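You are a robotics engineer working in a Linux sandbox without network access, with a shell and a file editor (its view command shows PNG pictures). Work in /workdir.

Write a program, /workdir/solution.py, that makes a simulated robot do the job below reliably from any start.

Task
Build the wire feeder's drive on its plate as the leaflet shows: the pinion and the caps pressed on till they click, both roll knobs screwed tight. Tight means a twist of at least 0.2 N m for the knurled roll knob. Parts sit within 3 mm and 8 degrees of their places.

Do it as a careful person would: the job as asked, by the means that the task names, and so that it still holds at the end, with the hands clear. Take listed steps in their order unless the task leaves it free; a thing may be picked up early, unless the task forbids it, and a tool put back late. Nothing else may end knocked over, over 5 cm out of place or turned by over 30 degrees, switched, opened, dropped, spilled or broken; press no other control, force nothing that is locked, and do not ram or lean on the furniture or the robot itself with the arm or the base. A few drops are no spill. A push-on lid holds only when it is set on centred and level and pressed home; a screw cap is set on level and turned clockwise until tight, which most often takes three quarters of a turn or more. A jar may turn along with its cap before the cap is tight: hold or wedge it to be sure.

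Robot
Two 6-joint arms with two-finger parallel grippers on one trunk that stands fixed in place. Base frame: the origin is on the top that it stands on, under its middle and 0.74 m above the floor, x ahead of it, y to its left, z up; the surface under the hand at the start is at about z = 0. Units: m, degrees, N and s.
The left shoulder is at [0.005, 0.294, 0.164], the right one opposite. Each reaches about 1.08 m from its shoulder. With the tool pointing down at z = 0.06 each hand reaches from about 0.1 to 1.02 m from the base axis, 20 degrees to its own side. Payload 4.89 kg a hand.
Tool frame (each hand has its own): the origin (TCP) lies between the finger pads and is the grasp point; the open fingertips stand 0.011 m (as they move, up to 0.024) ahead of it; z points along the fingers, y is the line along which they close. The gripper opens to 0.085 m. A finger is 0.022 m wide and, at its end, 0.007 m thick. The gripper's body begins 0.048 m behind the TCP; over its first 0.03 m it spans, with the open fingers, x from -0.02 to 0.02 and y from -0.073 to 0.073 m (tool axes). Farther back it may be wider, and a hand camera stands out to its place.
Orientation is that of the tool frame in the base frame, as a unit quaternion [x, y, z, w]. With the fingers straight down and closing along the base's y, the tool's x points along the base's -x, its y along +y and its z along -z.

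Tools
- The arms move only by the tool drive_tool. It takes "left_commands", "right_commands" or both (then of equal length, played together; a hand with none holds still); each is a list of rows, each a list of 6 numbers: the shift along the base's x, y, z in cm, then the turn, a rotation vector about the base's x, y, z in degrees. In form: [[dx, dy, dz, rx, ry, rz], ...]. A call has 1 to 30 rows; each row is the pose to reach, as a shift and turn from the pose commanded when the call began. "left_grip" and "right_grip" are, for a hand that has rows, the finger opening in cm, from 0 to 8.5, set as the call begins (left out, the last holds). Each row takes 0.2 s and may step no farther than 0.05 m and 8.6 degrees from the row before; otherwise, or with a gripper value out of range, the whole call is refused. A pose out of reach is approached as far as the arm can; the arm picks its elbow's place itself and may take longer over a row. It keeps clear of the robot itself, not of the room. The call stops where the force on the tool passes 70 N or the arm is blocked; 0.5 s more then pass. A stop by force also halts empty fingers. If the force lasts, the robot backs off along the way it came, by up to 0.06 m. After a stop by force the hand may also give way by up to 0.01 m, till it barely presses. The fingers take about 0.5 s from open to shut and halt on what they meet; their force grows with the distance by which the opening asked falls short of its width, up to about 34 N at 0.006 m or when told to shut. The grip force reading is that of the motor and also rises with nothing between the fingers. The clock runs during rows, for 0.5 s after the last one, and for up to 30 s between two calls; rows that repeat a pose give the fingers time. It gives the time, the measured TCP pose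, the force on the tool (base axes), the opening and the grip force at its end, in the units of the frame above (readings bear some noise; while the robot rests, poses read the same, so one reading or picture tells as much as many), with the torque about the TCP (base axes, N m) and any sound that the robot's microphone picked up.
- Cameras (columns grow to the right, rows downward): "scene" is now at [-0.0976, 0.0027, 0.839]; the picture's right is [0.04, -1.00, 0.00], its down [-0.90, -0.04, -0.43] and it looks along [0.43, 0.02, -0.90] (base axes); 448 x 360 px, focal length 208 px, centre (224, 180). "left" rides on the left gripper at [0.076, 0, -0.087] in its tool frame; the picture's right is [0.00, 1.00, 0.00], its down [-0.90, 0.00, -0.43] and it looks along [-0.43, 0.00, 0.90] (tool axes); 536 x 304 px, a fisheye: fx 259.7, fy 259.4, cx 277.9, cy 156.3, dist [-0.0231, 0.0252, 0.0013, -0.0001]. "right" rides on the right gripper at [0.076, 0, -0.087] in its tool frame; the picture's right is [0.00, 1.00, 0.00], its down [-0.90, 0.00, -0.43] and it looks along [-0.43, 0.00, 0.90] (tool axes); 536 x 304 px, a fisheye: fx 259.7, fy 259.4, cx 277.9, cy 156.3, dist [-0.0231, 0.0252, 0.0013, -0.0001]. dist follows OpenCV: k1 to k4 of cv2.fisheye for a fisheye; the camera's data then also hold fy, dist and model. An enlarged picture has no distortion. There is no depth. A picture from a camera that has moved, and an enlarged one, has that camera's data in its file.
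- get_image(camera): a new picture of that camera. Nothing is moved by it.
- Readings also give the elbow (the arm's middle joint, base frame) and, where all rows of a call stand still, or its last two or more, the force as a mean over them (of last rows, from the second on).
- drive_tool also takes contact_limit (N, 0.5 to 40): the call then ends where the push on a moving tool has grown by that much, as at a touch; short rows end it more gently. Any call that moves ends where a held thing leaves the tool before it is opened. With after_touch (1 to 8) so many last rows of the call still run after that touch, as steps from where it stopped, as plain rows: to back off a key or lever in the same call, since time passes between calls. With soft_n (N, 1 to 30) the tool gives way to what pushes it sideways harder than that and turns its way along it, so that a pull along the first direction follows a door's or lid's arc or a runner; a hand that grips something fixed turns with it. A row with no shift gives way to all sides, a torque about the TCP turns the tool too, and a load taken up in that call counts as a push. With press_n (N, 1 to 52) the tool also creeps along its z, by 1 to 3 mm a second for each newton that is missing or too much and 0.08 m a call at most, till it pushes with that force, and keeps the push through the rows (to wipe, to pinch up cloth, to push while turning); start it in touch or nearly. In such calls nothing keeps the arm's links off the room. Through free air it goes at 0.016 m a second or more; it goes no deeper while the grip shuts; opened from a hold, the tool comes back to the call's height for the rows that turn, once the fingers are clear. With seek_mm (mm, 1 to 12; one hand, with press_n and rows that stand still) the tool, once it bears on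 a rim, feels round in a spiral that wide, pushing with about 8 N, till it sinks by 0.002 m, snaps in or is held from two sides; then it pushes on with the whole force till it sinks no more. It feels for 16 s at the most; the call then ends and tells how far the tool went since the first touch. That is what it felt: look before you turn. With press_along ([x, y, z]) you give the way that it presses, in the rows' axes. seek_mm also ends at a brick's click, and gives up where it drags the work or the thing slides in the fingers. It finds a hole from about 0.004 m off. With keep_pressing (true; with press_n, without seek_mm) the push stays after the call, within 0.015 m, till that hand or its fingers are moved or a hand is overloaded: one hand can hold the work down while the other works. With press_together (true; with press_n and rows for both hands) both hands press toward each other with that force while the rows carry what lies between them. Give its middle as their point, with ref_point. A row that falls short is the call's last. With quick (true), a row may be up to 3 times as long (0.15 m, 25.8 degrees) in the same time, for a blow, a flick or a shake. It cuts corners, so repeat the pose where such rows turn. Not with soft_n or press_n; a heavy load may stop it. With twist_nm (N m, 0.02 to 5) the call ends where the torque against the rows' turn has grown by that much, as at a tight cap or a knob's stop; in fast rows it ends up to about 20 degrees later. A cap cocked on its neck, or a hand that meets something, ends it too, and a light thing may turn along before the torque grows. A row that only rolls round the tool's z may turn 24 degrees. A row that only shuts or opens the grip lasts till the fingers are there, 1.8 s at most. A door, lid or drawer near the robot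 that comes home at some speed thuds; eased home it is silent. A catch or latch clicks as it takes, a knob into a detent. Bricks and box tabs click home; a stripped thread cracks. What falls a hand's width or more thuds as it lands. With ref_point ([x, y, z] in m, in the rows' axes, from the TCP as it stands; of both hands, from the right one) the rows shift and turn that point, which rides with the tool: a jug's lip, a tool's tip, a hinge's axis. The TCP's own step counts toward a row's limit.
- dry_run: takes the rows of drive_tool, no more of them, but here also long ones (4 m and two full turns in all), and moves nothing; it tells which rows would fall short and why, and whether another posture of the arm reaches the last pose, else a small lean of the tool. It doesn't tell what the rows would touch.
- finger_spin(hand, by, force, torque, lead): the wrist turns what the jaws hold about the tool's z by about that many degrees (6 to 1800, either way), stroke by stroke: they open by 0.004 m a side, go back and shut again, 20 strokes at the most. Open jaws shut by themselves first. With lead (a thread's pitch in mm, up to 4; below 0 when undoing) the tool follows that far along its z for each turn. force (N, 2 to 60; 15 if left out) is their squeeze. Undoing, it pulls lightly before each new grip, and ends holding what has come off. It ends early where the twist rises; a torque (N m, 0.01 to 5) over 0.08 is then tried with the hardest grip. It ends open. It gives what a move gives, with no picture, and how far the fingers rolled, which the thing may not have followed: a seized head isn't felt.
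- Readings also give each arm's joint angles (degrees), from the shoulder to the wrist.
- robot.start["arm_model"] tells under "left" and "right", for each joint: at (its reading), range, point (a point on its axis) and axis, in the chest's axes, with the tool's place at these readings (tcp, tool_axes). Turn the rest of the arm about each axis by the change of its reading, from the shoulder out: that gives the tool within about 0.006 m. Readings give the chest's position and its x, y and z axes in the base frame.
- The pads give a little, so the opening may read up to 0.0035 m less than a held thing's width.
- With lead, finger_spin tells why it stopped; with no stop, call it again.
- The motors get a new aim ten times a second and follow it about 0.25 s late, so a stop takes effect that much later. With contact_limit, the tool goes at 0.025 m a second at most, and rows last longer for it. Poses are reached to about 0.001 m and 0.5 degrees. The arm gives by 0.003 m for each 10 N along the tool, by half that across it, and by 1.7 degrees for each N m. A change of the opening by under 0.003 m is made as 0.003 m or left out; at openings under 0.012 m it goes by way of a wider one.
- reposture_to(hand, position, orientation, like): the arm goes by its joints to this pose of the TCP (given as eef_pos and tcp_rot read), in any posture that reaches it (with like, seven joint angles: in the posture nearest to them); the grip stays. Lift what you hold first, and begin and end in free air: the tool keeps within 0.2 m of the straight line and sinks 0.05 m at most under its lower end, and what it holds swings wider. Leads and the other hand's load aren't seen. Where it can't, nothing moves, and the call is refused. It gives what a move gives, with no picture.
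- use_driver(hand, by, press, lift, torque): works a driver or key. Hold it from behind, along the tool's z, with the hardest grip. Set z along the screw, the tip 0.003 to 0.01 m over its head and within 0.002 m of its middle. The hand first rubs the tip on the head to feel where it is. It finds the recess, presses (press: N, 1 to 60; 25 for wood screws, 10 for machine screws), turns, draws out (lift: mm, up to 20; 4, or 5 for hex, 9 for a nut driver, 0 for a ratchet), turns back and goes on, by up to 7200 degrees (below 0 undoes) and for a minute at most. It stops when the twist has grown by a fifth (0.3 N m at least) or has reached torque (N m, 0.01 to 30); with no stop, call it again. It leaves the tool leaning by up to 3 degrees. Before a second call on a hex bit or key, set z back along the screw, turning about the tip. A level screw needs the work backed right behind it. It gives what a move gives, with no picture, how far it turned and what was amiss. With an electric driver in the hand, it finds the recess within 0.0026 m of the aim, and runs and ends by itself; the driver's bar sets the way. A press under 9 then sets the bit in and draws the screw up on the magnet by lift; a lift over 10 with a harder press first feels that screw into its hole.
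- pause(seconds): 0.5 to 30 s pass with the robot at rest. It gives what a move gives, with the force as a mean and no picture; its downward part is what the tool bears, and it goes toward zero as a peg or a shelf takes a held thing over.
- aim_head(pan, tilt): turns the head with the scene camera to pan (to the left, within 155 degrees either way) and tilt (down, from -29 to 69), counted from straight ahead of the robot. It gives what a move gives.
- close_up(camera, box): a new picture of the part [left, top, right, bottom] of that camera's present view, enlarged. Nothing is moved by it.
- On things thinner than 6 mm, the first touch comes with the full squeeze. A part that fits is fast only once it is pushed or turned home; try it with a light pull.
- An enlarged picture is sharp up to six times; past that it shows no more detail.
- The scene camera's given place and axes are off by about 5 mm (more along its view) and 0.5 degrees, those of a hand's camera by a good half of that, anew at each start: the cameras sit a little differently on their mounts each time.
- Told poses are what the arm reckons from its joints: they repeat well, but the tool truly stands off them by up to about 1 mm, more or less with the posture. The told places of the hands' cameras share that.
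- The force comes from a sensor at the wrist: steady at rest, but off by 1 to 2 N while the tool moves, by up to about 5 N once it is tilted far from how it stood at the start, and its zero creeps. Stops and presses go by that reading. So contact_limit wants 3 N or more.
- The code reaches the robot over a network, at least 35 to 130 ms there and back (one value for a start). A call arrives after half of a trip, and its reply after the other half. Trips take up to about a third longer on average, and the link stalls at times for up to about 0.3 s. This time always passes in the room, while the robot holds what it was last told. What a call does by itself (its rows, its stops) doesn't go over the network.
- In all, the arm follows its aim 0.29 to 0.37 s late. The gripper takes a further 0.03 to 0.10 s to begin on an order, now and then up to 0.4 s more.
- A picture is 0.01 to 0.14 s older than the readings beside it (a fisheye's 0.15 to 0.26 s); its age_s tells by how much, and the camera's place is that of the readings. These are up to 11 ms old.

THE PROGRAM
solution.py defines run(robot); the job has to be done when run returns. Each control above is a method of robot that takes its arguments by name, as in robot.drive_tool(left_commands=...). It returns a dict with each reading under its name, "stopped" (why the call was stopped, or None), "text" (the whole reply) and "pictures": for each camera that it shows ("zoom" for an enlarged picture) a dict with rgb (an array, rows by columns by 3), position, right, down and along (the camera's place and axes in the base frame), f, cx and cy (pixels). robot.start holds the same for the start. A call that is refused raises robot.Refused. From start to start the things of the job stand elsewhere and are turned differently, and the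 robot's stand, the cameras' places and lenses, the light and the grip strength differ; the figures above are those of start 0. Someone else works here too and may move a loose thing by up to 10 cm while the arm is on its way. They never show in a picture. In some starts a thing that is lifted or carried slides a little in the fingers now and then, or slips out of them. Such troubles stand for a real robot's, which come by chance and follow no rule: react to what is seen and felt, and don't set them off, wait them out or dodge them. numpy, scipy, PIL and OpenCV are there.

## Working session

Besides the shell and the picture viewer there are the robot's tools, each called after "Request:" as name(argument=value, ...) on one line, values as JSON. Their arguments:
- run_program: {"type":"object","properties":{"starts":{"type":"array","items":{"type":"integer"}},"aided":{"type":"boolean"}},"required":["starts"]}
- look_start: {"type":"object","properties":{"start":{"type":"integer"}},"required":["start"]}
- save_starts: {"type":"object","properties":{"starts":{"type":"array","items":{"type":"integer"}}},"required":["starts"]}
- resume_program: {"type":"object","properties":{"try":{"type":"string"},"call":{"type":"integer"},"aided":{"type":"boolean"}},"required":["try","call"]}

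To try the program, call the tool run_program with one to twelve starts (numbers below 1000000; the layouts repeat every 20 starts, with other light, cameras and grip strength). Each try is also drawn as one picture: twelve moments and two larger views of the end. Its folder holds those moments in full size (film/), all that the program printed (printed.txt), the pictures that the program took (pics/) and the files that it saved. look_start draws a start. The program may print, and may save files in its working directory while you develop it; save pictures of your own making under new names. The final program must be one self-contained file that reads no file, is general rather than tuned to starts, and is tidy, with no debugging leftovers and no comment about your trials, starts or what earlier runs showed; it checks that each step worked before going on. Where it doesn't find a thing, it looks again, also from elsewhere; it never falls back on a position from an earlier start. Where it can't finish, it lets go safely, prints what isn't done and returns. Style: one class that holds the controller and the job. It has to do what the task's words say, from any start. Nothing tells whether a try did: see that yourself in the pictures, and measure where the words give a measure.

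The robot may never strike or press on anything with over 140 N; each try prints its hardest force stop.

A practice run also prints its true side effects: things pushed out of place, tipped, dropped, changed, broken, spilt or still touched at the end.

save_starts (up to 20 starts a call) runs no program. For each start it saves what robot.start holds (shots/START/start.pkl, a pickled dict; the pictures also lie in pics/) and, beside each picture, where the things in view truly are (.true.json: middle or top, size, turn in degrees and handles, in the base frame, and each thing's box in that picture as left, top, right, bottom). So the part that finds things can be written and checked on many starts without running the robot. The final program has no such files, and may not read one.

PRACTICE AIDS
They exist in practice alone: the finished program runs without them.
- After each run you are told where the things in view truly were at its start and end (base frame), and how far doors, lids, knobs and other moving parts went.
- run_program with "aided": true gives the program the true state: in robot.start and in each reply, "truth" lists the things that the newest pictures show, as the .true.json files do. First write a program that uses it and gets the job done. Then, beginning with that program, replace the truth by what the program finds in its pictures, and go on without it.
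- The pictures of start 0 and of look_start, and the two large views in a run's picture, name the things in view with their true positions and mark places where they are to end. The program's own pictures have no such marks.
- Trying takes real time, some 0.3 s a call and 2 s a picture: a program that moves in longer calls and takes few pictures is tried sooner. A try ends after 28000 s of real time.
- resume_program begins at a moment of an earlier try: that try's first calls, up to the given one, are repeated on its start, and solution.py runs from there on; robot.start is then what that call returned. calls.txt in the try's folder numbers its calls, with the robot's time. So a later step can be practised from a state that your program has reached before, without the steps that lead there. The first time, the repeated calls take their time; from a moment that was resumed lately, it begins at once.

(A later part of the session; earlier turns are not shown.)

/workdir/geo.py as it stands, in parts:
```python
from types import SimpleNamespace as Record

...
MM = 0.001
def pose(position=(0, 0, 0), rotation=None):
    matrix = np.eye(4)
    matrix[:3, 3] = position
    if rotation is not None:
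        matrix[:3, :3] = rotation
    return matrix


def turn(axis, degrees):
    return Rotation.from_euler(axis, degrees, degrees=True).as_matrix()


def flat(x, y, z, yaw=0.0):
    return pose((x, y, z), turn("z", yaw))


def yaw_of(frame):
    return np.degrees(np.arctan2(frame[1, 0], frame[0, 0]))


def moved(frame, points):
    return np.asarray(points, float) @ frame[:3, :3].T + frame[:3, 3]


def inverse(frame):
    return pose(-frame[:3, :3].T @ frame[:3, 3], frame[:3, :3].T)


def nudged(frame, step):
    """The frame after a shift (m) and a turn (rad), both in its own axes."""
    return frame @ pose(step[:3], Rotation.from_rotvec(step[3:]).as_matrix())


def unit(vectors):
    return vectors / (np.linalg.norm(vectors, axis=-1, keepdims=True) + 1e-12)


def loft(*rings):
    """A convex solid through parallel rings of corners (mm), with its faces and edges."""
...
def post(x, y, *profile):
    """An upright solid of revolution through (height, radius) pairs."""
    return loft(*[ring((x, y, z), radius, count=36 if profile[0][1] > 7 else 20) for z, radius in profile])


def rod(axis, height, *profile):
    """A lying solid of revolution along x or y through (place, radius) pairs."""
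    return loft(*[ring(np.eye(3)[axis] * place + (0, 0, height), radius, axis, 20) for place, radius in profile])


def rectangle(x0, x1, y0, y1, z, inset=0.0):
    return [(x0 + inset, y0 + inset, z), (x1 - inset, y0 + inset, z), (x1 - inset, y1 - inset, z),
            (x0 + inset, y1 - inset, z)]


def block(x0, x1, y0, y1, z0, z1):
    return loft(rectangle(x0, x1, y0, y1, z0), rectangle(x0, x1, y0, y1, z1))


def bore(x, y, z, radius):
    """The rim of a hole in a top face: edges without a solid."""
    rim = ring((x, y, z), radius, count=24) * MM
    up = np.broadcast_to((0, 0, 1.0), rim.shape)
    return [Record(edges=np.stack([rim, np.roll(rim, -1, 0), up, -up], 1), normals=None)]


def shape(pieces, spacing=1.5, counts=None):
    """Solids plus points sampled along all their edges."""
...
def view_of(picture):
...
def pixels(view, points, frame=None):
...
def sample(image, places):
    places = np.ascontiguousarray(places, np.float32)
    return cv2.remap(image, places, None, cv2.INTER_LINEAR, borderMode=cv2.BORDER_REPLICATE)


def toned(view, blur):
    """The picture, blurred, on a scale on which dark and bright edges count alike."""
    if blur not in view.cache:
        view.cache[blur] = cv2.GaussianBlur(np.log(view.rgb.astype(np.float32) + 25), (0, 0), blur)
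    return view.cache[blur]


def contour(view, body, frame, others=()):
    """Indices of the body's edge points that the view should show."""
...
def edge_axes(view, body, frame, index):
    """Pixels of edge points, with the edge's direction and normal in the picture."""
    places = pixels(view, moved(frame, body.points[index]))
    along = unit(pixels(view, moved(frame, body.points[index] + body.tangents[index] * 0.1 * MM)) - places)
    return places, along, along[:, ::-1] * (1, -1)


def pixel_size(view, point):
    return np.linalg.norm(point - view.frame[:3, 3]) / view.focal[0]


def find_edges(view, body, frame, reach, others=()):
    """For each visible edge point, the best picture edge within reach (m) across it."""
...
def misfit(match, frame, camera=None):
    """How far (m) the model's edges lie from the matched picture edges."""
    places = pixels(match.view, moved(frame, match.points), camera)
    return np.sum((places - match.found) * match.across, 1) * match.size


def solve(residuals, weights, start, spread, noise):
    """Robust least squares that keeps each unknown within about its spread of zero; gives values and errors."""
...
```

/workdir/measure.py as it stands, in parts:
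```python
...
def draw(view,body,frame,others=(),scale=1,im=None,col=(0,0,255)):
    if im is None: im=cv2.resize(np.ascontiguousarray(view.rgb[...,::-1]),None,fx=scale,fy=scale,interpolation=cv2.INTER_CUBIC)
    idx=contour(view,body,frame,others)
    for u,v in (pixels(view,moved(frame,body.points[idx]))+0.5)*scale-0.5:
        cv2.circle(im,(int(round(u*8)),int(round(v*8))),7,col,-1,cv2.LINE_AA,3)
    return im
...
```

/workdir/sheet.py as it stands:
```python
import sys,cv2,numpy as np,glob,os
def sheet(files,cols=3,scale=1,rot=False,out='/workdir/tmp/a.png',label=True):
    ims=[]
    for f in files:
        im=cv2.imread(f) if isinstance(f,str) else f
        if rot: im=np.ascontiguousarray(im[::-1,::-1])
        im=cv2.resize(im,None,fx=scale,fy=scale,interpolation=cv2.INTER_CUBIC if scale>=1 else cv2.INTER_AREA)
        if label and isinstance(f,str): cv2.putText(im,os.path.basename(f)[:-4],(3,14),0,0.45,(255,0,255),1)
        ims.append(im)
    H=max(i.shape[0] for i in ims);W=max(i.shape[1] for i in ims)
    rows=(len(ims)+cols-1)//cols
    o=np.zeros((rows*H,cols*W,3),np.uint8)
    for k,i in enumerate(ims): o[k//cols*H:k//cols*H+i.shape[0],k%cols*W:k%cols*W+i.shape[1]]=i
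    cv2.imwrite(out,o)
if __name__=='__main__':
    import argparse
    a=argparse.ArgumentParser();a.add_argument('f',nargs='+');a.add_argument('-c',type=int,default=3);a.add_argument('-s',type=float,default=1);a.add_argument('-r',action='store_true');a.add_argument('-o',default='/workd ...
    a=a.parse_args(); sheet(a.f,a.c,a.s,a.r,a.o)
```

View /workdir/tmp/a.png

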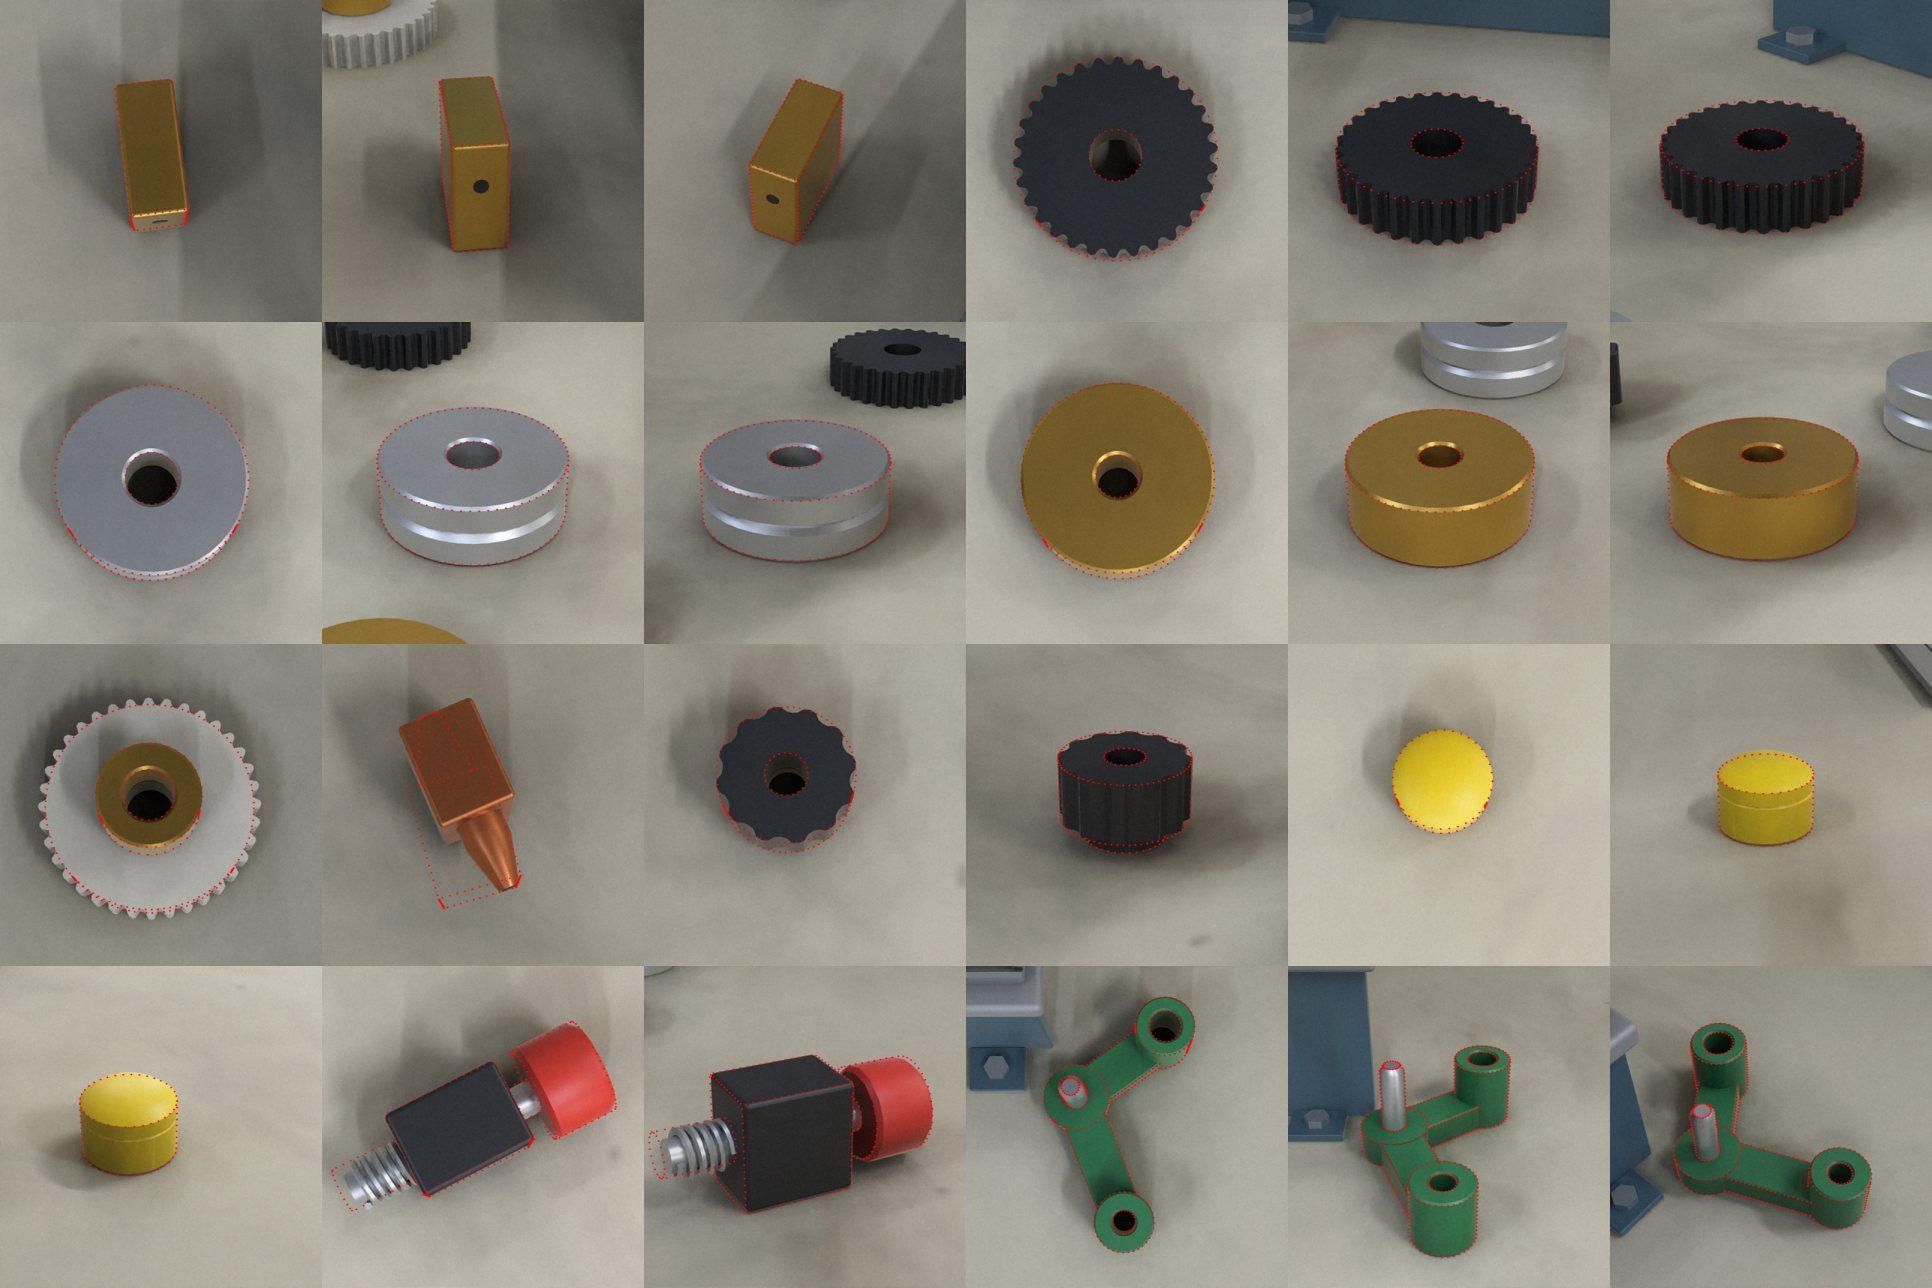

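```bash
cd /workdir; mkdir -p src; python3 - <<'E'
s=open('geo.py').read()
s+='''

def edge_field(view, blur):
    """Per pixel, the edge direction as a doubled angle, of length near 1 where there is a clear edge."""
    if ("field", blur) not in view.cache:
        image = toned(view, blur)
        gx, gy = (cv2.Sobel(image, cv2.CV_32F, *order) * blur / 8 for order in ((1, 0), (0, 1)))
        xx, yy, xy = (gx * gx).sum(2), (gy * gy).sum(2), (gx * gy).sum(2)
        view.cache["field", blur] = np.dstack([xx - yy, 2 * xy]) / (xx + yy + 0.03 ** 2)[..., None]
    return view.cache["field", blur]


def agreement(view, blur, places, across):
    field = sample(edge_field(view, blur), places)
    return field[..., 0] * (across[:, 0] ** 2 - across[:, 1] ** 2) + field[..., 1] * 2 * across[:, 0] * across[:, 1]


def search(view, body, frame, reach, step, yaws=(0,), others=(), axes=(0, 1)):
    """The pose, among shifts within reach and the given turns, whose edges agree best with the picture."""
    blur = float(np.clip(round(0.6 * step / pixel_size(view, frame[:3, 3])), 1, 8))
    line = np.arange(-round(reach / step), round(reach / step) + 1) * step
    shifts = np.array([(a, b) for a in line for b in line if np.hypot(a, b) <= reach + step / 2])
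    best, best_score = frame, -1.0
    for yaw in yaws:
        trial = frame @ flat(0, 0, 0, yaw)
        index = contour(view, body, trial, others)
        if len(index) < 10:
            continue
        index = index[::1 + len(index) // 400]
        places, _, across = edge_axes(view, body, trial, index)
        points = moved(trial, body.points[index])
        slopes = np.array([pixels(view, points + frame[:3, axis] * MM) - places for axis in axes]) / MM
        scores = agreement(view, blur, places + np.tensordot(shifts, slopes, 1), across).mean(1)
        if scores.max() > best_score:
            best_score = scores.max()
            best = pose(trial[:3, 3] + frame[:3, list(axes)] @ shifts[scores.argmax()], trial[:3, :3])
    return best, best_score


def fit(view, body, frame, spread, reaches, others=(), expected=None):
    """Refines a pose on the picture's edges; spread (mm, degrees) tells how far from the expected it may be."""
    expected = frame if expected is None else expected
    spread = np.r_[np.array(spread[:3]) * MM, np.radians(spread[3:])] + 1e-7
    offset = inverse(expected) @ frame
    values = np.r_[offset[:3, 3], Rotation.from_matrix(offset[:3, :3]).as_rotvec()]
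    for reach in reaches:
        match = find_edges(view, body, nudged(expected, values), reach * MM, others)
        if match is None:
            return frame, 0.0
        values, _ = solve(lambda v: misfit(match, nudged(expected, v)), match.weight, values, spread,
                          max(0.2 * reach * MM, 0.15 * MM, 0.5 * match.size))
    frame = nudged(expected, values)
    close = np.abs(misfit(match, frame)) < max(0.45 * MM, 0.8 * match.size)
    return frame, float(np.mean(close * match.weight))


def distance(points, bodies):
    """A lower bound on the least distance from the points to the bodies; below zero where they cut in."""
    least = 0.03
    for body, frame in bodies:
        local = moved(inverse(frame), points)
        for solid in body.solids:
            near = local[np.linalg.norm(local - solid.middle, axis=1) < solid.radius + least]
            if len(near):
                least = min(least, (near @ solid.normals.T - solid.offsets).max(1).min())
    return least
'''
open('geo.py','w').write(s)
E
cat > src/models.py <<'E'


def pocket(x, y, half_x, half_y):
    wall = [(0, 0), (3.05, 0), (3.05, 5), (1.45, 5), (0, 2.5)]
    pieces = []
    for side in (1, -1):
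        pieces += loft(*[[(x + side * (half_x + out), y + end * (half_y + 3.05), z) for out, z in wall]
                         for end in (1, -1)])
        pieces += loft(*[[(x + end * half_x, y + side * (half_y + out), z) for out, z in wall] for end in (1, -1)])
    return pieces


def pin(x, y, foot, top, radius, lead, tip):
    return post(x, y, (foot, radius), (top - lead, radius), (top, tip))


def plate_shape():
    rounding = ((-10, 1.5), (-9.55, 0.45), (-8.5, 0), (-1.5, 0), (-0.45, 0.45), (0, 1.5))
    pieces = loft(*[rectangle(-101.1, 101.1, -80.9, 80.9, z, inset) for z, inset in rounding])
    pieces += pin(0, MOTOR_Y, 0, 19.9, 4.95, 2.3, 3.5) + pocket(0, WIRE_Y, 14.25, 6.3)
    for side in (1, -1):
        pieces += pin(side * SHAFT[0], SHAFT[1], 0, 24.2, 4.95, 2.5, 4)
        pieces += pin(side * SHAFT[0], SHAFT[1], 24.2, 32.35, 4, 1.75, 2.95)
        pieces += pin(side * PIVOT[0], PIVOT[1], 0, 32.85, 4.95, 2.3, 3.5)
        pieces += pin(side * STOP[0], STOP[1], 0, 11.95, 2.97, 1.6, 1.95)
        pieces += pocket(side * GUIDE_X, WIRE_Y, 11.28, 8.28)
        pieces += pocket(side * TENSIONER[0], TENSIONER[1], 9.3, 12.25)
    return shape(pieces, 2.0)


def disc(radius, foot, top, hole):
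    return post(0, 0, (foot, radius), (top, radius)) + bore(0, 0, top, hole)


def cap(radius):
    return post(0, 0, (0, radius), (11.8, radius), (13.2, 0.6 * radius), (14, 0.15 * radius))


def nosed_guide():
    return block(-10.75, 10.75, -7.8, 7.8, 0, 25.8) + rod(0, 17, (10.75, 4.9), (15, 4.9), (26, 2.2))


def tensioner():
    return (block(-8.7, 8.7, -11.75, 11.75, 0, 23.75) + rod(1, 12.7, (-24, 4.6), (-11.75, 4.6))
            + rod(1, 12.7, (11.75, 3.5), (16.5, 3.5)) + rod(1, 12.7, (16.5, 10), (29.9, 10)))


def lever(side):
    """A pressure arm, with its origin under the roll's axle."""
    pieces = post(0, 0, (0, 11.4), (10, 11.4)) + pin(0, 0, 10, 32.85, 4, 2.3, 2.8)
    for centre, top, hole in ((PIVOT, 23.25, 5.27), (STOP, 19.2, 3.87)):
        end = np.subtract(centre, AXLE) * (side, 1)
        across = unit(end)[::-1] * (7.35, -7.35)
        pieces += post(*end, (0, 9.9), (top, 9.9)) + bore(*end, top, hole)
        pieces += loft(*[[(*corner, z) for corner in (across, end + across, end - across, -across)] for z in (0, 8.95)])
    return pieces


def lever_grips(side):
    pivot, stop = (np.subtract(centre, AXLE) * (side, 1) for centre in (PIVOT, STOP))
    return [grip(8, 14), grip(20, 11.5, at=pivot), grip(20, 10.5, at=stop)]


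def grip(width, tips, at=(0, 0), closing=None):
    """Where to hold a part (mm): its width there, the fingertips' height, and for flat sides the closing line."""
    return Record(width=width * MM, tips=tips * MM, at=np.array(at) * MM, closing=closing)


def kind(name, pieces, colour, grips, symmetry=None, fastening=None):
    """A kind of part; symmetry is the turn after which it looks the same, None for a round one."""
    body = shape(pieces, 1.2)
    corners = np.vstack([solid.corners for solid in body.solids])
    return Record(name=name, body=body, colour=colour, grips=grips, symmetry=symmetry, fastening=fastening,
                  height=corners[:, 2].max(), radius=np.hypot(*corners[:, :2].T).max(),
                  middle=(corners.min(0) + corners.max(0)) / 2)


def seat(part, x, y, z, entry, yaw=0):
    """A part's place on the plate; entry is how high above it the part first meets its pin or pocket (mm)."""
    where = "" if x == 0 or part.name.split()[0] in ("left", "right", "inlet", "outlet") else "left " if x < 0 else "right "
    return Record(kind=part, name=where + part.name, frame=flat(x * MM, y * MM, z * MM, yaw), entry=entry * MM)


def tip_reach(opening):
    """How far the fingertips stand ahead of the TCP at this opening."""
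    return np.sqrt(0.0575 ** 2 - (opening / 2 - 0.0057) ** 2) - 0.033


@lru_cache(None)
def hand_shape(opening_mm):
    """The fingers (first) and the rest of the hand, in the tool frame."""
    half, tip = opening_mm / 2, tip_reach(opening_mm * MM) / MM
    fingers, rest = [], []
    for side in (1, -1):
        for x, inner, outer, low, high in ((11.2, 0, 7.5, 0, 38), (11.2, 7, 13.5, 5.5, 42)):
            fingers += block(-x, x, side * (half + inner), side * (half + outer), tip - high, tip - low)
        fingers += loft(rectangle(-15, 15, side * (half + 1), side * (half + 15), tip - 38),
                        rectangle(-16, 16, side * (half + 1), side * (half + 32), tip - 45))
        rest += loft(rectangle(-16, 16, side * (half + 1), side * (half + 32), tip - 45),
                     rectangle(-20, 20, side * 5, side * 71, tip - 85))
        rest += block(-20, 20, 0, side * 71, -100, tip - 85)
    rest += post(0, 0, (-250, 42), (-100, 42)) + block(-55, -28, -17, 17, -125, -84)
    camera = block(62, 99, -22, 22, -122, -84)
    return shape(fingers, 2.5), shape(fingers + rest, 6), shape(fingers + rest + camera, 5)


# The plate's frame (mm): origin in the middle of its top, x along the wire, y toward the leaflet.
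PLATE_HEIGHT = 66 * MM
MOTOR_Y, WIRE_Y, GUIDE_X = -50.0, -8.37, 79.33
SHAFT, AXLE, PIVOT = (37.67, -28.2), (37.7, 11.4), (17.85, 43.15)
STOP, TENSIONER = (81.3, 25.35), (81.35, 61.1)
PLATE = plate_shape()
PLATE_STAND = shape(block(-101, 101, -81, 81, -66, -1) + block(-119, 119, -81, 81, -66, -57), 20)

PINION = kind("motor pinion", post(0, 0, (0, 23.4), (10, 23.4)) + disc(10.85, 10, 21.65, 5.3), "brass",
              [grip(22, 11.5)], fastening="press")
GEAR = kind("roll gear", disc(20.1, 0, 10, 5.27), "black", [grip(39, 2)])
INLET = kind("inlet guide", nosed_guide(), "pale", [grip(16, 12, closing=90)], 360)
CENTRE = kind("centre guide", block(-13.6, 13.6, -5.8, 5.8, 0, 26.7), "brass", [grip(12, 13, closing=90)], 180)
OUTLET = kind("outlet guide", nosed_guide(), "copper", [grip(16, 12, closing=90)], 360)
LEFT_ARM = kind("left pressure arm", lever(-1), "green", lever_grips(-1), 360)
RIGHT_ARM = kind("right pressure arm", lever(1), "green", lever_grips(1), 360)
SPRING = kind("spring tensioner", tensioner(), "red", [grip(18, 9, closing=0)], 360)
FEED_ROLL = kind("feed roll", disc(19.25, 0.4, 13.55, 5.27), "pale", [grip(39, 3)])
PRESSURE_ROLL = kind("pressure roll", disc(19, 0.3, 13.55, 4.27), "brass", [grip(38, 3)])
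KNOB = kind("roll knob", post(0, 0, (0, 8.6), (4.5, 8.6)) + disc(13.4, 4.5, 17.8, 4.27), "black", [grip(27, 6.5)],
            fastening="screw")
AXLE_CAP = kind("axle cap", cap(9.87), "yellow", [grip(20, 2.5)], fastening="press")
PIVOT_CAP = kind("pivot cap", cap(8.4), "blue", [grip(17, 2.5)], fastening="press")

# The leaflet's steps 2 to 11.
SEATS = [seat(PINION, 0, MOTOR_Y, 0, 20),
         *[seat(GEAR, side * SHAFT[0], SHAFT[1], 0, 32.4) for side in (-1, 1)],
         seat(OUTLET, GUIDE_X, WIRE_Y, 0, 5, 180), seat(CENTRE, 0, WIRE_Y, 0, 5), seat(INLET, -GUIDE_X, WIRE_Y, 0, 5),
         seat(LEFT_ARM, -AXLE[0], AXLE[1], 0, 33), seat(RIGHT_ARM, *AXLE, 0, 33),
         *[seat(SPRING, side * TENSIONER[0], TENSIONER[1], 0, 5) for side in (-1, 1)],
         *[seat(FEED_ROLL, side * SHAFT[0], SHAFT[1], 10, 22.4) for side in (-1, 1)],
         *[seat(PRESSURE_ROLL, side * AXLE[0], AXLE[1], 10, 23) for side in (-1, 1)],
         *[seat(KNOB, side * SHAFT[0], SHAFT[1], 24, 8.4) for side in (-1, 1)],
         *[seat(AXLE_CAP, side * AXLE[0], AXLE[1], 24, 9) for side in (-1, 1)],
         *[seat(PIVOT_CAP, side * PIVOT[0], PIVOT[1], 24, 9) for side in (-1, 1)]]
E
cat > src/control.py <<'E'


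SIDE = {"left": 1, "right": -1}
OTHER = {"left": "right", "right": "left"}
OPEN = 0.085
CARRY_HEIGHT = 0.155


def stance(position, yaw, lean=0.0):
    """A tool pose as x, y, z, yaw and lean; lean tips the fingers about their closing line, away from the camera."""
    return np.r_[position, yaw, lean].astype(float)


def frame_of(target):
    return pose(target[:3], turn("z", target[3]) @ turn("y", 180 - target[4]))


class WireDriveBuilder:
    """Drives the robot and builds the wire drive."""

    class_placeholder = None

    def __init__(self, robot):
        self.robot = robot
        self.state = dict(robot.start)
        self.shoulder = {hand: np.array(robot.start["arm_model"][hand]["point"][0][:2]) for hand in SIDE}
        self.lens = {hand: view_of(robot.start["pictures"][hand]) for hand in SIDE}
        self.mount = {hand: inverse(self.tool(hand)) @ self.lens[hand].frame for hand in SIDE}
        self.mount_error = {hand: np.zeros(6) for hand in SIDE}
        self.plate = {}
        self.leaflet = []
        self.loose = []
        self.fitted = []

    # Controller

    def call(self, control, **arguments):
        reply = getattr(self.robot, control)(**arguments)
        self.state.update(reply)
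        return reply

    def tool(self, hand):
        return pose(self.state[hand + "_eef_pos"], Rotation.from_quat(self.state[hand + "_tcp_rot"]).as_matrix())

    def opening(self, hand):
        return self.state[hand + "_gripper_width"]

    def heading(self, hand, position):
        """The yaw at which the wrist is in the middle of its range, with the hand at this position."""
        dx, dy = position[:2] - self.shoulder[hand]
        return np.degrees(np.arctan2(dy, dx) + SIDE[hand] * np.arcsin(min(0.7, 0.134 / np.hypot(dx, dy))))

    def unwound(self, hand, position, yaw):
        middle = self.heading(hand, position)
        return middle + (yaw - middle + 180) % 360 - 180

    def here(self, hand):
        tool = self.tool(hand)
        yaw = np.degrees(np.arctan2(-tool[0, 1], tool[1, 1]))
        angles = self.state[hand + "_joint angles"]
        wound = SIDE[hand] * (angles[-1] - angles[0])
        return stance(tool[:3, 3], wound + (yaw - wound + 180) % 360 - 180,
                      np.degrees(np.arctan2(-tool[2, 0], -tool[2, 2])))

    def rows_to(self, hand, targets):
        tool = self.tool(hand)
        turns = Rotation.from_matrix([frame_of(target)[:3, :3] @ tool[:3, :3].T for target in targets])
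        return np.hstack([(np.array(targets)[:, :3] - tool[:3, 3]) * 100, turns.as_rotvec(degrees=True)])

    def drive(self, hand, rows, opening=None, **options):
        options[hand + "_commands"] = np.round(rows, 4).tolist()
        if opening is not None:
            options[hand + "_grip"] = float(np.clip(opening, 0, OPEN) * 100)
        return self.call("drive_tool", **options)

    def divided(self, hand, route, step, swing):
        points = [self.here(hand)]
        for target in route:
            change = target - points[-1]
            count = int(np.ceil(max(np.linalg.norm(change[:3]) / step, np.hypot(*change[3:]) / swing, 0.1)))
            points += list(np.linspace(points[-1], target, count + 1)[1:])
        return points[1:]

    def move(self, hand, *route, opening=None, step=0.04, **options):
        """Moves through the stances; false if the hand was stopped or fell short."""
        points = self.divided(hand, route, step, 7.5)
        while points:
            part, points = points[:22], points[22:]
            reply = self.drive(hand, self.rows_to(hand, part + ([] if points else part[-1:] * 2)), opening, **options)
            if reply["stopped"] or np.linalg.norm(self.here(hand)[:3] - part[-1][:3]) > 0.006:
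                return False
        return True

    def settle(self, hand, target):
        for _ in range(3):
            error = self.here(hand) - target
            if np.linalg.norm(error[:2]) < 0.25 * MM and abs(error[2]) < 0.6 * MM and abs(error[3]) < 0.3:
                break
            self.move(hand, target)

    def reaches(self, hand, *route):
        rows = self.rows_to(hand, self.divided(hand, route, 1.0, 60))
        steps = np.vstack([np.zeros(3), rows[:, 3:]])
        for i in range(1, len(steps)):
            other_way = steps[i] - 360 * unit(steps[i])
            if np.linalg.norm(other_way - steps[i - 1]) < np.linalg.norm(steps[i] - steps[i - 1]):
                steps[i] = other_way
        rows[:, 3:] = steps[1:]
        return "every row is in reach" in self.robot.dry_run(**{hand + "_commands": rows.tolist()})["text"]

    def set_grip(self, hand, opening):
        return self.drive(hand, np.zeros((2, 6)), opening)

    def raised(self, target, height):
        return np.r_[target[:2], max(target[2], height), target[3:]]

    def travel(self, hand, target, opening=None):
        height = max(CARRY_HEIGHT, 0)
        return self.move(hand, self.raised(self.here(hand), height), self.raised(target, height), target, opening=opening)

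    def park(self, hand):
        place = np.array([0.40, SIDE[hand] * 0.42, 0.33])
        here = self.here(hand)
        if np.linalg.norm(here[:3] - place) > 0.01:
            self.move(hand, self.raised(here, 0.19), stance(place, 0))

    # Seeing

    def camera(self, hand, target=None):
        tool = self.tool(hand) if target is None else frame_of(target)
        return nudged(tool @ self.mount[hand], self.mount_error[hand])

    def close_up(self, hand, point, size):
        """An enlarged picture from a hand's camera that shows about size (m) around the point."""
        lens, camera = self.lens[hand], self.camera(hand)
        height, width = lens.rgb.shape[:2]
        half = int(np.clip(lens.focal[0] * np.arctan(size / 2 / np.linalg.norm(point - camera[:3, 3])),
                           width / 12, height / 2))
        u, v = np.clip(pixels(lens, point, camera), half, (width - half, height - half)).astype(int).tolist()
        view = view_of(self.robot.close_up(camera=hand, box=[u - half, v - half, u + half, v + half])["pictures"]["zoom"])
        view.told, view.frame = view.frame, nudged(view.frame, self.mount_error[hand])
        view.hand = [(hand_shape(round(self.opening(hand) / MM))[1], self.tool(hand))]
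        return view

    def facing(self, hand, point, yaw, lean, range_):
        """The stance from which the hand's camera looks straight at the point from that far."""
        camera = frame_of(stance((0, 0, 0), yaw, lean)) @ self.mount[hand]
        return stance(point - camera[:3, 2] * range_ - camera[:3, 3], yaw, lean)

    def calibrate(self, hand):
        """Finds the plate as this arm reckons it and the true seat of its camera, from several sides."""
        plate, views, frames = self.plate[hand], [], []
        for yaw, lean, range_ in ((0, -22, 0.25), (50, 0, 0.23), (-30, 18, 0.21), (-110, 0, 0.23)):
            target = self.facing(hand, plate[:3, 3], yaw * SIDE[hand], lean, range_)
            self.move(hand, self.raised(self.here(hand), 0.17), target, opening=OPEN)
            view = self.close_up(hand, plate[:3, 3], 0.22)
            frame, _ = search(view, PLATE, plate, 0.008 if views else 0.02, 0.002, (0,) if views else (-2, 0, 2), view.hand)
            frame, quality = fit(view, PLATE, frame, (5, 5, 5, 1, 1, 2), (4, 3, 2, 1.2, 0.8), view.hand)
            print(hand, "calib", round(quality, 2), (frame[:3, 3] * 1000).round(1), round(yaw_of(frame), 2))
            if quality > 0.3:
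                plate = plate if views else flat(*frame[:2, 3], PLATE_HEIGHT, yaw_of(frame))
                views.append(view)
                frames.append(frame)
        matches = [find_edges(view, PLATE, frame, 0.7 * MM, view.hand) for view, frame in zip(views, frames)]

        def residuals(values):
            cameras = [nudged(nudged(view.told, values[6:12]), error) for view, error in zip(views, values[12:].reshape(-1, 6))]
            return np.concatenate([misfit(match, nudged(plate, values[:6]), camera) for match, camera in zip(matches, cameras)])

        spread = np.r_[[0.01, 0.01, 0.002, 0.002, 0.002, 0.05], [0.004] * 3, [0.008] * 3, ([0.0002] * 3 + [0.0004] * 3) * len(views)]
        values, weights = np.zeros(len(spread)), np.concatenate([match.weight for match in matches])
        for noise in (3, 1, 0.3, 0.15):
            values, _ = solve(residuals, weights, values, spread, noise * MM)
        self.plate[hand], self.mount_error[hand] = nudged(plate, values[:6]), values[6:12]
        print(hand, "plate", (self.plate[hand][:3, 3] * 1000).round(2), round(yaw_of(self.plate[hand]), 2), self.plate[hand][2, :2].round(4), "mount", (values[6:9] * 1000).round(2), np.degrees(values[9:12]).round(2), "views", (values[12:].reshape(-1, 6)[:, :3] * 1000).round(2).tolist())

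    def assembly(self, hand, plate=None):
        plate = self.plate[hand] if plate is None else plate
        return [(seat.kind.body, plate @ seat.frame) for seat in self.fitted]

    def obstacles(self, hand, but=None):
        return ([(PLATE, self.plate[hand]), (PLATE_STAND, self.plate[hand])] + self.assembly(hand) + self.leaflet
                + [(part.kind.body, part.frame) for part in self.loose if part is not but])

    def room(self, target, opening, obstacles):
        """The clearance that the hand has at this stance."""
        fingers, _, whole = hand_shape(round(opening / MM))
        return distance(moved(frame_of(target), np.vstack([fingers.points, whole.points])), obstacles)

    def holding_stance(self, hand, frame, hold, yaw, lean=0.0):
        """The stance that holds a part with this pose by this grip."""
        tips = moved(frame, np.r_[hold.at, hold.tips + 0.011 * abs(np.sin(np.radians(lean)))])
        yaw = self.unwound(hand, tips, yaw)
        return stance(tips - frame_of(stance(tips, yaw, lean))[:3, 2] * tip_reach(hold.width), yaw, lean)
E
cat > build.py <<'E'
import sys
parts=[open('/workdir/geo.py').read().replace('from types import','from functools import lru_cache\nfrom types import')]+[open(f'/workdir/src/{n}.py').read() for n in sys.argv[1:]]
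open('/workdir/main.py','w').write(''.join(parts))
E
python3 build.py models control; cat > solution.py <<'E'
import sys,time; sys.path.insert(0,'/workdir')
from main import *
import measure,pickle
NAMES={'motor pinion':PINION,'roll gear':GEAR,'inlet wire guide':INLET,'centre wire guide':CENTRE,'outlet wire guide':OUTLET,'left pressure arm':LEFT_ARM,'right pressure arm':RIGHT_ARM,'spring tensioner':SPRING,'grooved feed roll':FEED_ROLL,'plain pressure roll':PRESSURE_ROLL,'knurled roll knob':KNOB,'axle cap':AXLE_CAP,'pivot cap':PIVOT_CAP}
def run(robot):
    b=WireDriveBuilder(robot); t0=time.time(); n=[0]
    def show(h,tag):
        l=b.state; extra=[x for x in l['text'].split('\n') if not x.startswith(('left','right','chest','head','time'))]
        print('  ',tag,'t',l['time_s'],'p',l[h+'_eef_pos'],'F',l[h+'_ft_force'],'T',l[h+'_ft_torque'],'w',l[h+'_gripper_width'],l[h+'_gripper_force'],l['stopped'],extra)
    def save(view,items,tag):
        im=None
        for body,fr,oth in items: im=measure.draw(view,body,fr,oth,1,im)
        n[0]+=1; cv2.imwrite(f'o{n[0]:03d}_{tag}.png',im[::-1,::-1])
    for t in robot.start['truth']:
        k=NAMES[t['name']]; f=flat(*t['centre'][:2],0,t['yaw']); f[:2,3]-=(f[:3,:3]@k.middle)[:2]
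        b.loose.append(Record(kind=k,frame=f))
    b.loose+=[Record(kind=k,frame=flat(x,y,0)) for k,x,y in ((KNOB,0.273,-0.318),(AXLE_CAP,0.521,-0.258))]
    for h in SIDE: b.plate[h]=flat(0.322,0.004,0.066,-90); b.park(h)
    for h in SIDE: b.calibrate(h); b.park(h)
    print('real',time.time()-t0)
    pickle.dump((b.plate,b.mount_error),open('cal.pkl','wb'))
    for seat in SEATS[:16]:
        k=seat.kind
        goal=b.plate['left']@seat.frame
        part=min((p for p in b.loose if p.kind is k),key=lambda p:np.linalg.norm(p.frame[:3,3]-goal[:3,3]) if k is not KNOB else p.frame[1,3])
        h='left' if part.frame[1,3]>0 else 'right'; b.park(OTHER[h]); print(seat.name,h,'real',round(time.time()-t0))
        goal=b.plate[h]@seat.frame
        for t in b.state['truth']:
            f=flat(*t['centre'][:2],0,t['yaw']); f[:2,3]-=(f[:3,:3]@k.middle)[:2]
            if NAMES[t['name']] is k and t['centre'][2]<0.03 and np.linalg.norm(f[:3,3]-part.frame[:3,3])<0.11: part.frame=f
        opts=[]
        for hold in k.grips:
            op=hold.width+0.008
            rel=np.arange(0,360,10) if hold.closing is None else (hold.closing-90,hold.closing+90)
            picks=[(a,b.holding_stance(h,part.frame,hold,yaw_of(part.frame)+a)) for a in rel]
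            picks=[(a,s,b.room(s,op,b.obstacles(h,part))) for a,s in picks]
            puts=[(a,b.holding_stance(h,goal,hold,yaw_of(goal)+a)) for a in rel]
            puts=[(a,s,b.room(s,hold.width+0.004,b.obstacles(h,part))) for a,s in puts]
            for a,s,r in picks:
                for c,u,q in puts:
                    if k.symmetry is None or (a-c)%k.symmetry==0:
                        w1,w2=abs(s[3]-b.heading(h,s)),abs(u[3]-b.heading(h,u))
                        if max(w1,w2)<165: opts.append((min(r,0.006)*1000+2*min(q,0.004)*1000-w1/100-w2/100,hold,s,u,r,q,c-a))
        opts.sort(key=lambda o:-o[0])
        for o in opts[:40]:
            _,hold,s,u,r,q,tw=o
            if b.reaches(h,b.raised(b.here(h),CARRY_HEIGHT),b.raised(s,CARRY_HEIGHT),s): break
        else: print('unreachable'); continue
        print('  plan',s.round(3),u.round(3),round(r*1000,1),round(q*1000,1))
        up=np.array([0,0,1,0,0.])
        b.travel(h,s+up*0.045,OPEN)
        mid=moved(part.frame,k.middle); v=b.close_up(h,mid,k.radius*2+0.03); oth=v.hand+b.obstacles(h,part)
        f,sc=search(v,k.body,part.frame,0.008,0.001,(0,),oth)
        f,ql=fit(v,k.body,f,(5,5,0.5,0,0,5 if k.symmetry else 0),(2,1.2,0.8,0.6),oth); save(v,[(k.body,f,oth)],'look')
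        print('  look',round(sc,2),round(ql,2),((f-part.frame)[:3,3]*1000).round(2),round(yaw_of(f)-yaw_of(part.frame),2))
        if ql<0.3: print('lost'); continue
        s=b.holding_stance(h,f,hold,s[3]+yaw_of(f)-yaw_of(part.frame)); part.frame=f
        b.move(h,s+up*0.03,opening=hold.width+0.008)
        b.move(h,s,step=0.005,contact_limit=6); b.settle(h,s); show(h,'down')
        b.set_grip(h,0); show(h,'grip')
        rel=inverse(b.tool(h))@part.frame
        gframe=goal@flat(0,0,0,yaw_of(part.frame)-s[3]+u[3]-yaw_of(goal)) if k.symmetry is None else goal@flat(0,0,0,tw)
        def aim(rel,plate,lift):
            g=plate@inverse(b.plate[h])@gframe; T=g@inverse(rel)
            yaw=b.unwound(h,T[:3,3],np.degrees(np.arctan2(-T[0,1],T[1,1]))) if k.symmetry else u[3]
            off=frame_of(stance((0,0,0),yaw))[:3,:3]@rel[:3,3]
            return stance(g[:3,3]-off+(0,0,lift),yaw)
        hover=max(seat.entry,0.0)+0.005
        b.travel(h,aim(rel,b.plate[h],hover)); show(h,'hover')
        f0=b.tool(h)@rel
        v=b.close_up(h,moved(f0,k.middle),0.11)
        f,ql=fit(v,k.body,f0,(2,2,2,2,2,3 if k.symmetry else 0),(2,1.2,0.8,0.6),v.hand)
        f2,_=fit(v,k.body,f0,(2,2,0.01,0,0,3 if k.symmetry else 0),(2,1.2,0.8,0.6),v.hand)
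        oth=v.hand+[(k.body,f)]+b.assembly(h)
        pl,qp=fit(v,PLATE,b.plate[h],(0.7,0.7,0.4,0.05,0.05,0.15),(1.2,0.8,0.6),oth); save(v,[(k.body,f,v.hand),(PLATE,pl,oth)],'held')
        dd=lambda f:((inverse(b.tool(h))@f)[:3,3]-rel[:3,3])*1000
        print('  held',round(ql,2),dd(f).round(2),Rotation.from_matrix((inverse(f0)@f)[:3,:3]).as_rotvec(degrees=True).round(1),'fixz',dd(f2).round(2),'plate',round(qp,2),(((pl-b.plate[h])@seat.frame)[:3,3]*1000).round(2))
        rel=inverse(b.tool(h))@f2
        tg=aim(rel,pl,hover); b.settle(h,tg); show(h,'aimed'); home=aim(rel,pl,0)
        if k.fastening is None:
            b.move(h,home-up*0.001,step=0.002,contact_limit=6); show(h,'in %.1f'%((b.here(h)[2]-home[2])*1000))
        elif k.fastening=='press':
            b.move(h,home-up*0.001,step=0.002,contact_limit=5); show(h,'in %.1f'%((b.here(h)[2]-home[2])*1000))
            for F in (10,20,30):
                b.drive(h,np.zeros((8,6)),press_n=F); show(h,'press %d %.1f'%(F,(b.here(h)[2]-home[2])*1000))
        else:
            b.move(h,home-up*0.001,step=0.002,contact_limit=4); show(h,'in %.1f'%((b.here(h)[2]-home[2])*1000))
            for i in range(3):
                b.call('finger_spin',hand=h,by=720,force=20,torque=0.3,lead=1.25); show(h,'spin %.1f'%((b.here(h)[2]-home[2])*1000)); print(b.state['text'][-400:])
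                if b.state['stopped']: break
        b.set_grip(h,hold.width+0.004); show(h,'open')
        b.move(h,b.here(h)+up*0.05); b.set_grip(h,0.06)
        v=b.close_up(h,moved(goal,k.middle),0.1); oth=v.hand+b.assembly(h)+[(PLATE,pl)]
        f,ql=fit(v,k.body,goal,(0.5,0.5,3,2,2,3 if k.symmetry else 0),(2,1.2,0.8,0.6),oth); save(v,[(k.body,f,oth)],'put')
        print('  put',round(ql,2),((inverse(goal)@f)[:3,3]*1000).round(2),Rotation.from_matrix((inverse(goal)@f)[:3,:3]).as_rotvec(degrees=True).round(1))
        b.fitted.append(seat); b.loose=[p for p in b.loose if p is not part]
E
```

```text
(no output)
```

Request:
run_program(starts=[18], aided=true)

```text
start 18: the program ran to its end; ended at 442 s after 337 calls; force stops 0; side effects: none; picture: runs/010_start18/film.png
truly, at the start (base frame, m): centre wire guide middle [0.181, -0.031, 0.014], turned -83.0 degrees; inlet wire guide middle [0.146, 0.233, 0.013], turned -51.0 degrees; outlet wire guide middle [0.165, -0.188, 0.013], turned -67.0 degrees; roll gear middle [0.473, 0.102, 0.005], turned -116.0 degrees; grooved feed roll middle [0.315, 0.238, 0.007], turned -78.0 degrees; plain pressure roll middle [0.321, 0.316, 0.007], turned -83.0 degrees; left pressure arm middle [0.419, 0.246, 0.017], turned -60.0 degrees; spring tensioner middle [0.361, 0.406, 0.012], turned -86.0 degrees; roll gear middle [0.311, -0.172, 0.005], turned -104.0 degrees; grooved feed roll middle [0.347, -0.25, 0.007], turned -89.0 degrees; plain pressure roll middle [0.345, -0.319, 0.007], turned -78.0 degrees; right pressure arm middle [0.421, -0.129, 0.017], turned -86.0 degrees; spring tensioner middle [0.413, -0.412, 0.012], turned -63.0 degrees; motor pinion middle [0.145, 0.06,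 0.011], turned -109.0 degrees; knurled roll knob middle [0.215, 0.272, 0.009], turned -94.0 degrees; axle cap middle [0.379, 0.353, 0.007], turned -109.0 degrees
truly, at the end (base frame, m): centre wire guide middle [0.31, 0.0, 0.08], turned -90.0 degrees; inlet wire guide middle [0.146, 0.233, 0.013], turned -51.0 degrees; outlet wire guide middle [0.31, -0.072, 0.079], turned 90.0 degrees; roll gear middle [0.29, 0.038, 0.071], turned -179.0 degrees; grooved feed roll middle [0.29, 0.038, 0.083], turned -160.0 degrees; plain pressure roll middle [0.33, 0.038, 0.083], turned -69.0 degrees; left pressure arm middle [0.346, 0.05, 0.083], turned -91.0 degrees; spring tensioner middle [0.383, 0.082, 0.078], turned -89.0 degrees; roll gear middle [0.26, -0.165, 0.005], turned -108.0 degrees; grooved feed roll middle [0.29, -0.038, 0.073], turned 6.0 degrees; plain pressure roll middle [0.33, -0.038, 0.083], turned -70.0 degrees; right pressure arm middle [0.345, -0.05, 0.083], turned -90.0 degrees; spring tensioner middle [0.383, -0.082, 0.078], turned -91.0 degrees; motor pinion middle [0.25, -0.01, 0.088], turned -129.0 degrees; knurled roll knob middle [0.215, 0.272, 0.009], turned -94.0 degrees; axle cap middle [0.379, 0.353, 0.007], turned -109.0 degrees
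line, as far along as the tool got"]
   open t 363.5 p [0.291, -0.0392, 0.119] F [0.6, -0.3, 0.9] T [0.06, 0.08, -0.01] w 0.0436 0.1 None []
  put 0.46 [-0.07 -0.    0.98] [-0.  -0.3 -0. ]
left pressure roll left real 409
  plan [0.321 0.316 0.026 7.    0.   ] [ 0.33   0.039  0.102 20.241  0.   ] 30.0 2.0
  look 0.91 0.87 [-0.06  1.05 -0.2 ] -0.0
   down t 382.2 p [0.3215, 0.3172, 0.0254] F [0.0, -0.4, 0.6] T [0.06, -0.01, 0.0] w 0.046 0.0 None []
   grip t 383.5 p [0.3215, 0.3172, 0.0255] F [-0.5, -0.3, 1.5] T [0.09, -0.01, 0.0] w 0.0384 38.1 None []
   hover t 387.1 p [0.3303, 0.039, 0.1293] F [-0.3, -0.2, -0.7] T [0.02, -0.06, 0.01] w 0.0384 38.7 None []
  held 0.92 [-0.57  0.42  1.13] [ 0.5  0.2 -0. ] fixz [0.35 0.35 0.  ] plate 0.8 [ 0.26  0.22 -0.37]
   aimed t 391.3 p [0.3322, 0.0398, 0.1288] F [-0.8, -0.3, -0.5] T [0.04, -0.13, 0.01] w 0.0384 38.2 None []
   in 0.6 t 395.5 p [0.331, 0.039, 0.1017] F [-0.5, 0.4, 3.8] T [0.05, -0.01, 0.03] w 0.0384 38.6 None []
   open t 396.6 p [0.3311, 0.0387, 0.1005] F [0.2, -0.1, 1.1] T [0.01, 0.0, 0.01] w 0.0424 0.0 None []
  put 0.91 [-0.23  0.28  0.47] [-0.6 -0.5  0. ]
right pressure roll right real 437
  plan [ 0.345 -0.319  0.026 -8.     0.   ] [ 0.33  -0.038  0.102  0.154  0.   ] 30.0 0.1
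  look 0.92 0.88 [ 0.27 -0.75 -0.2 ] 0.0
   down t 412.4 p [0.3451, -0.3196, 0.0258] F [-0.1, -1.6, 1.1] T [0.26, -0.01, 0.0] w 0.0464 0.1 None []
   grip t 413.7 p [0.3451, -0.3196, 0.0257] F [0.0, -1.5, 0.8] T [0.22, -0.01, 0.0] w 0.0384 38.5 None []
   hover t 417.5 p [0.3296, -0.0384, 0.1295] F [0.2, -0.7, -0.4] T [0.13, 0.03, 0.0] w 0.0384 38.7 None []
  held 0.85 [-0.34 -0.92  1.47] [ 0.6 -0.1 -0. ] fixz [ 0.77 -1.04 -0.  ] plate 0.74 [ 0.08 -0.66 -0.22]
   aimed t 421.8 p [0.3306, -0.0374, 0.1298] F [0.5, -0.9, -0.1] T [0.15, 0.07, -0.02] w 0.0384 39.1 None []
   in 0.3 t 425.8 p [0.3305, -0.0377, 0.1016] F [0.8, -0.3, 0.6] T [0.08, 0.1, -0.01] w 0.0384 38.2 stopped in row 16 (right hand): the force on the tool changed by as much as was asked; the commanded pose now lies on the row's line, as far along as the tool got ["stopped in row 16 (right hand): the force on the tool changed by as much as was asked; the commanded pose now lies on the row's line, as far along as the tool got"]
   open t 426.9 p [0.3305, -0.0377, 0.1015] F [0.5, -0.5, 1.0] T [0.1, 0.07, -0.01] w 0.0424 0.1 None []
  put 0.93 [ 0.23  0.25 -0.43] [-0.1  0.3  0. ]
left roll knob right real 459
unreachable
right roll knob right real 468
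unreachable
```

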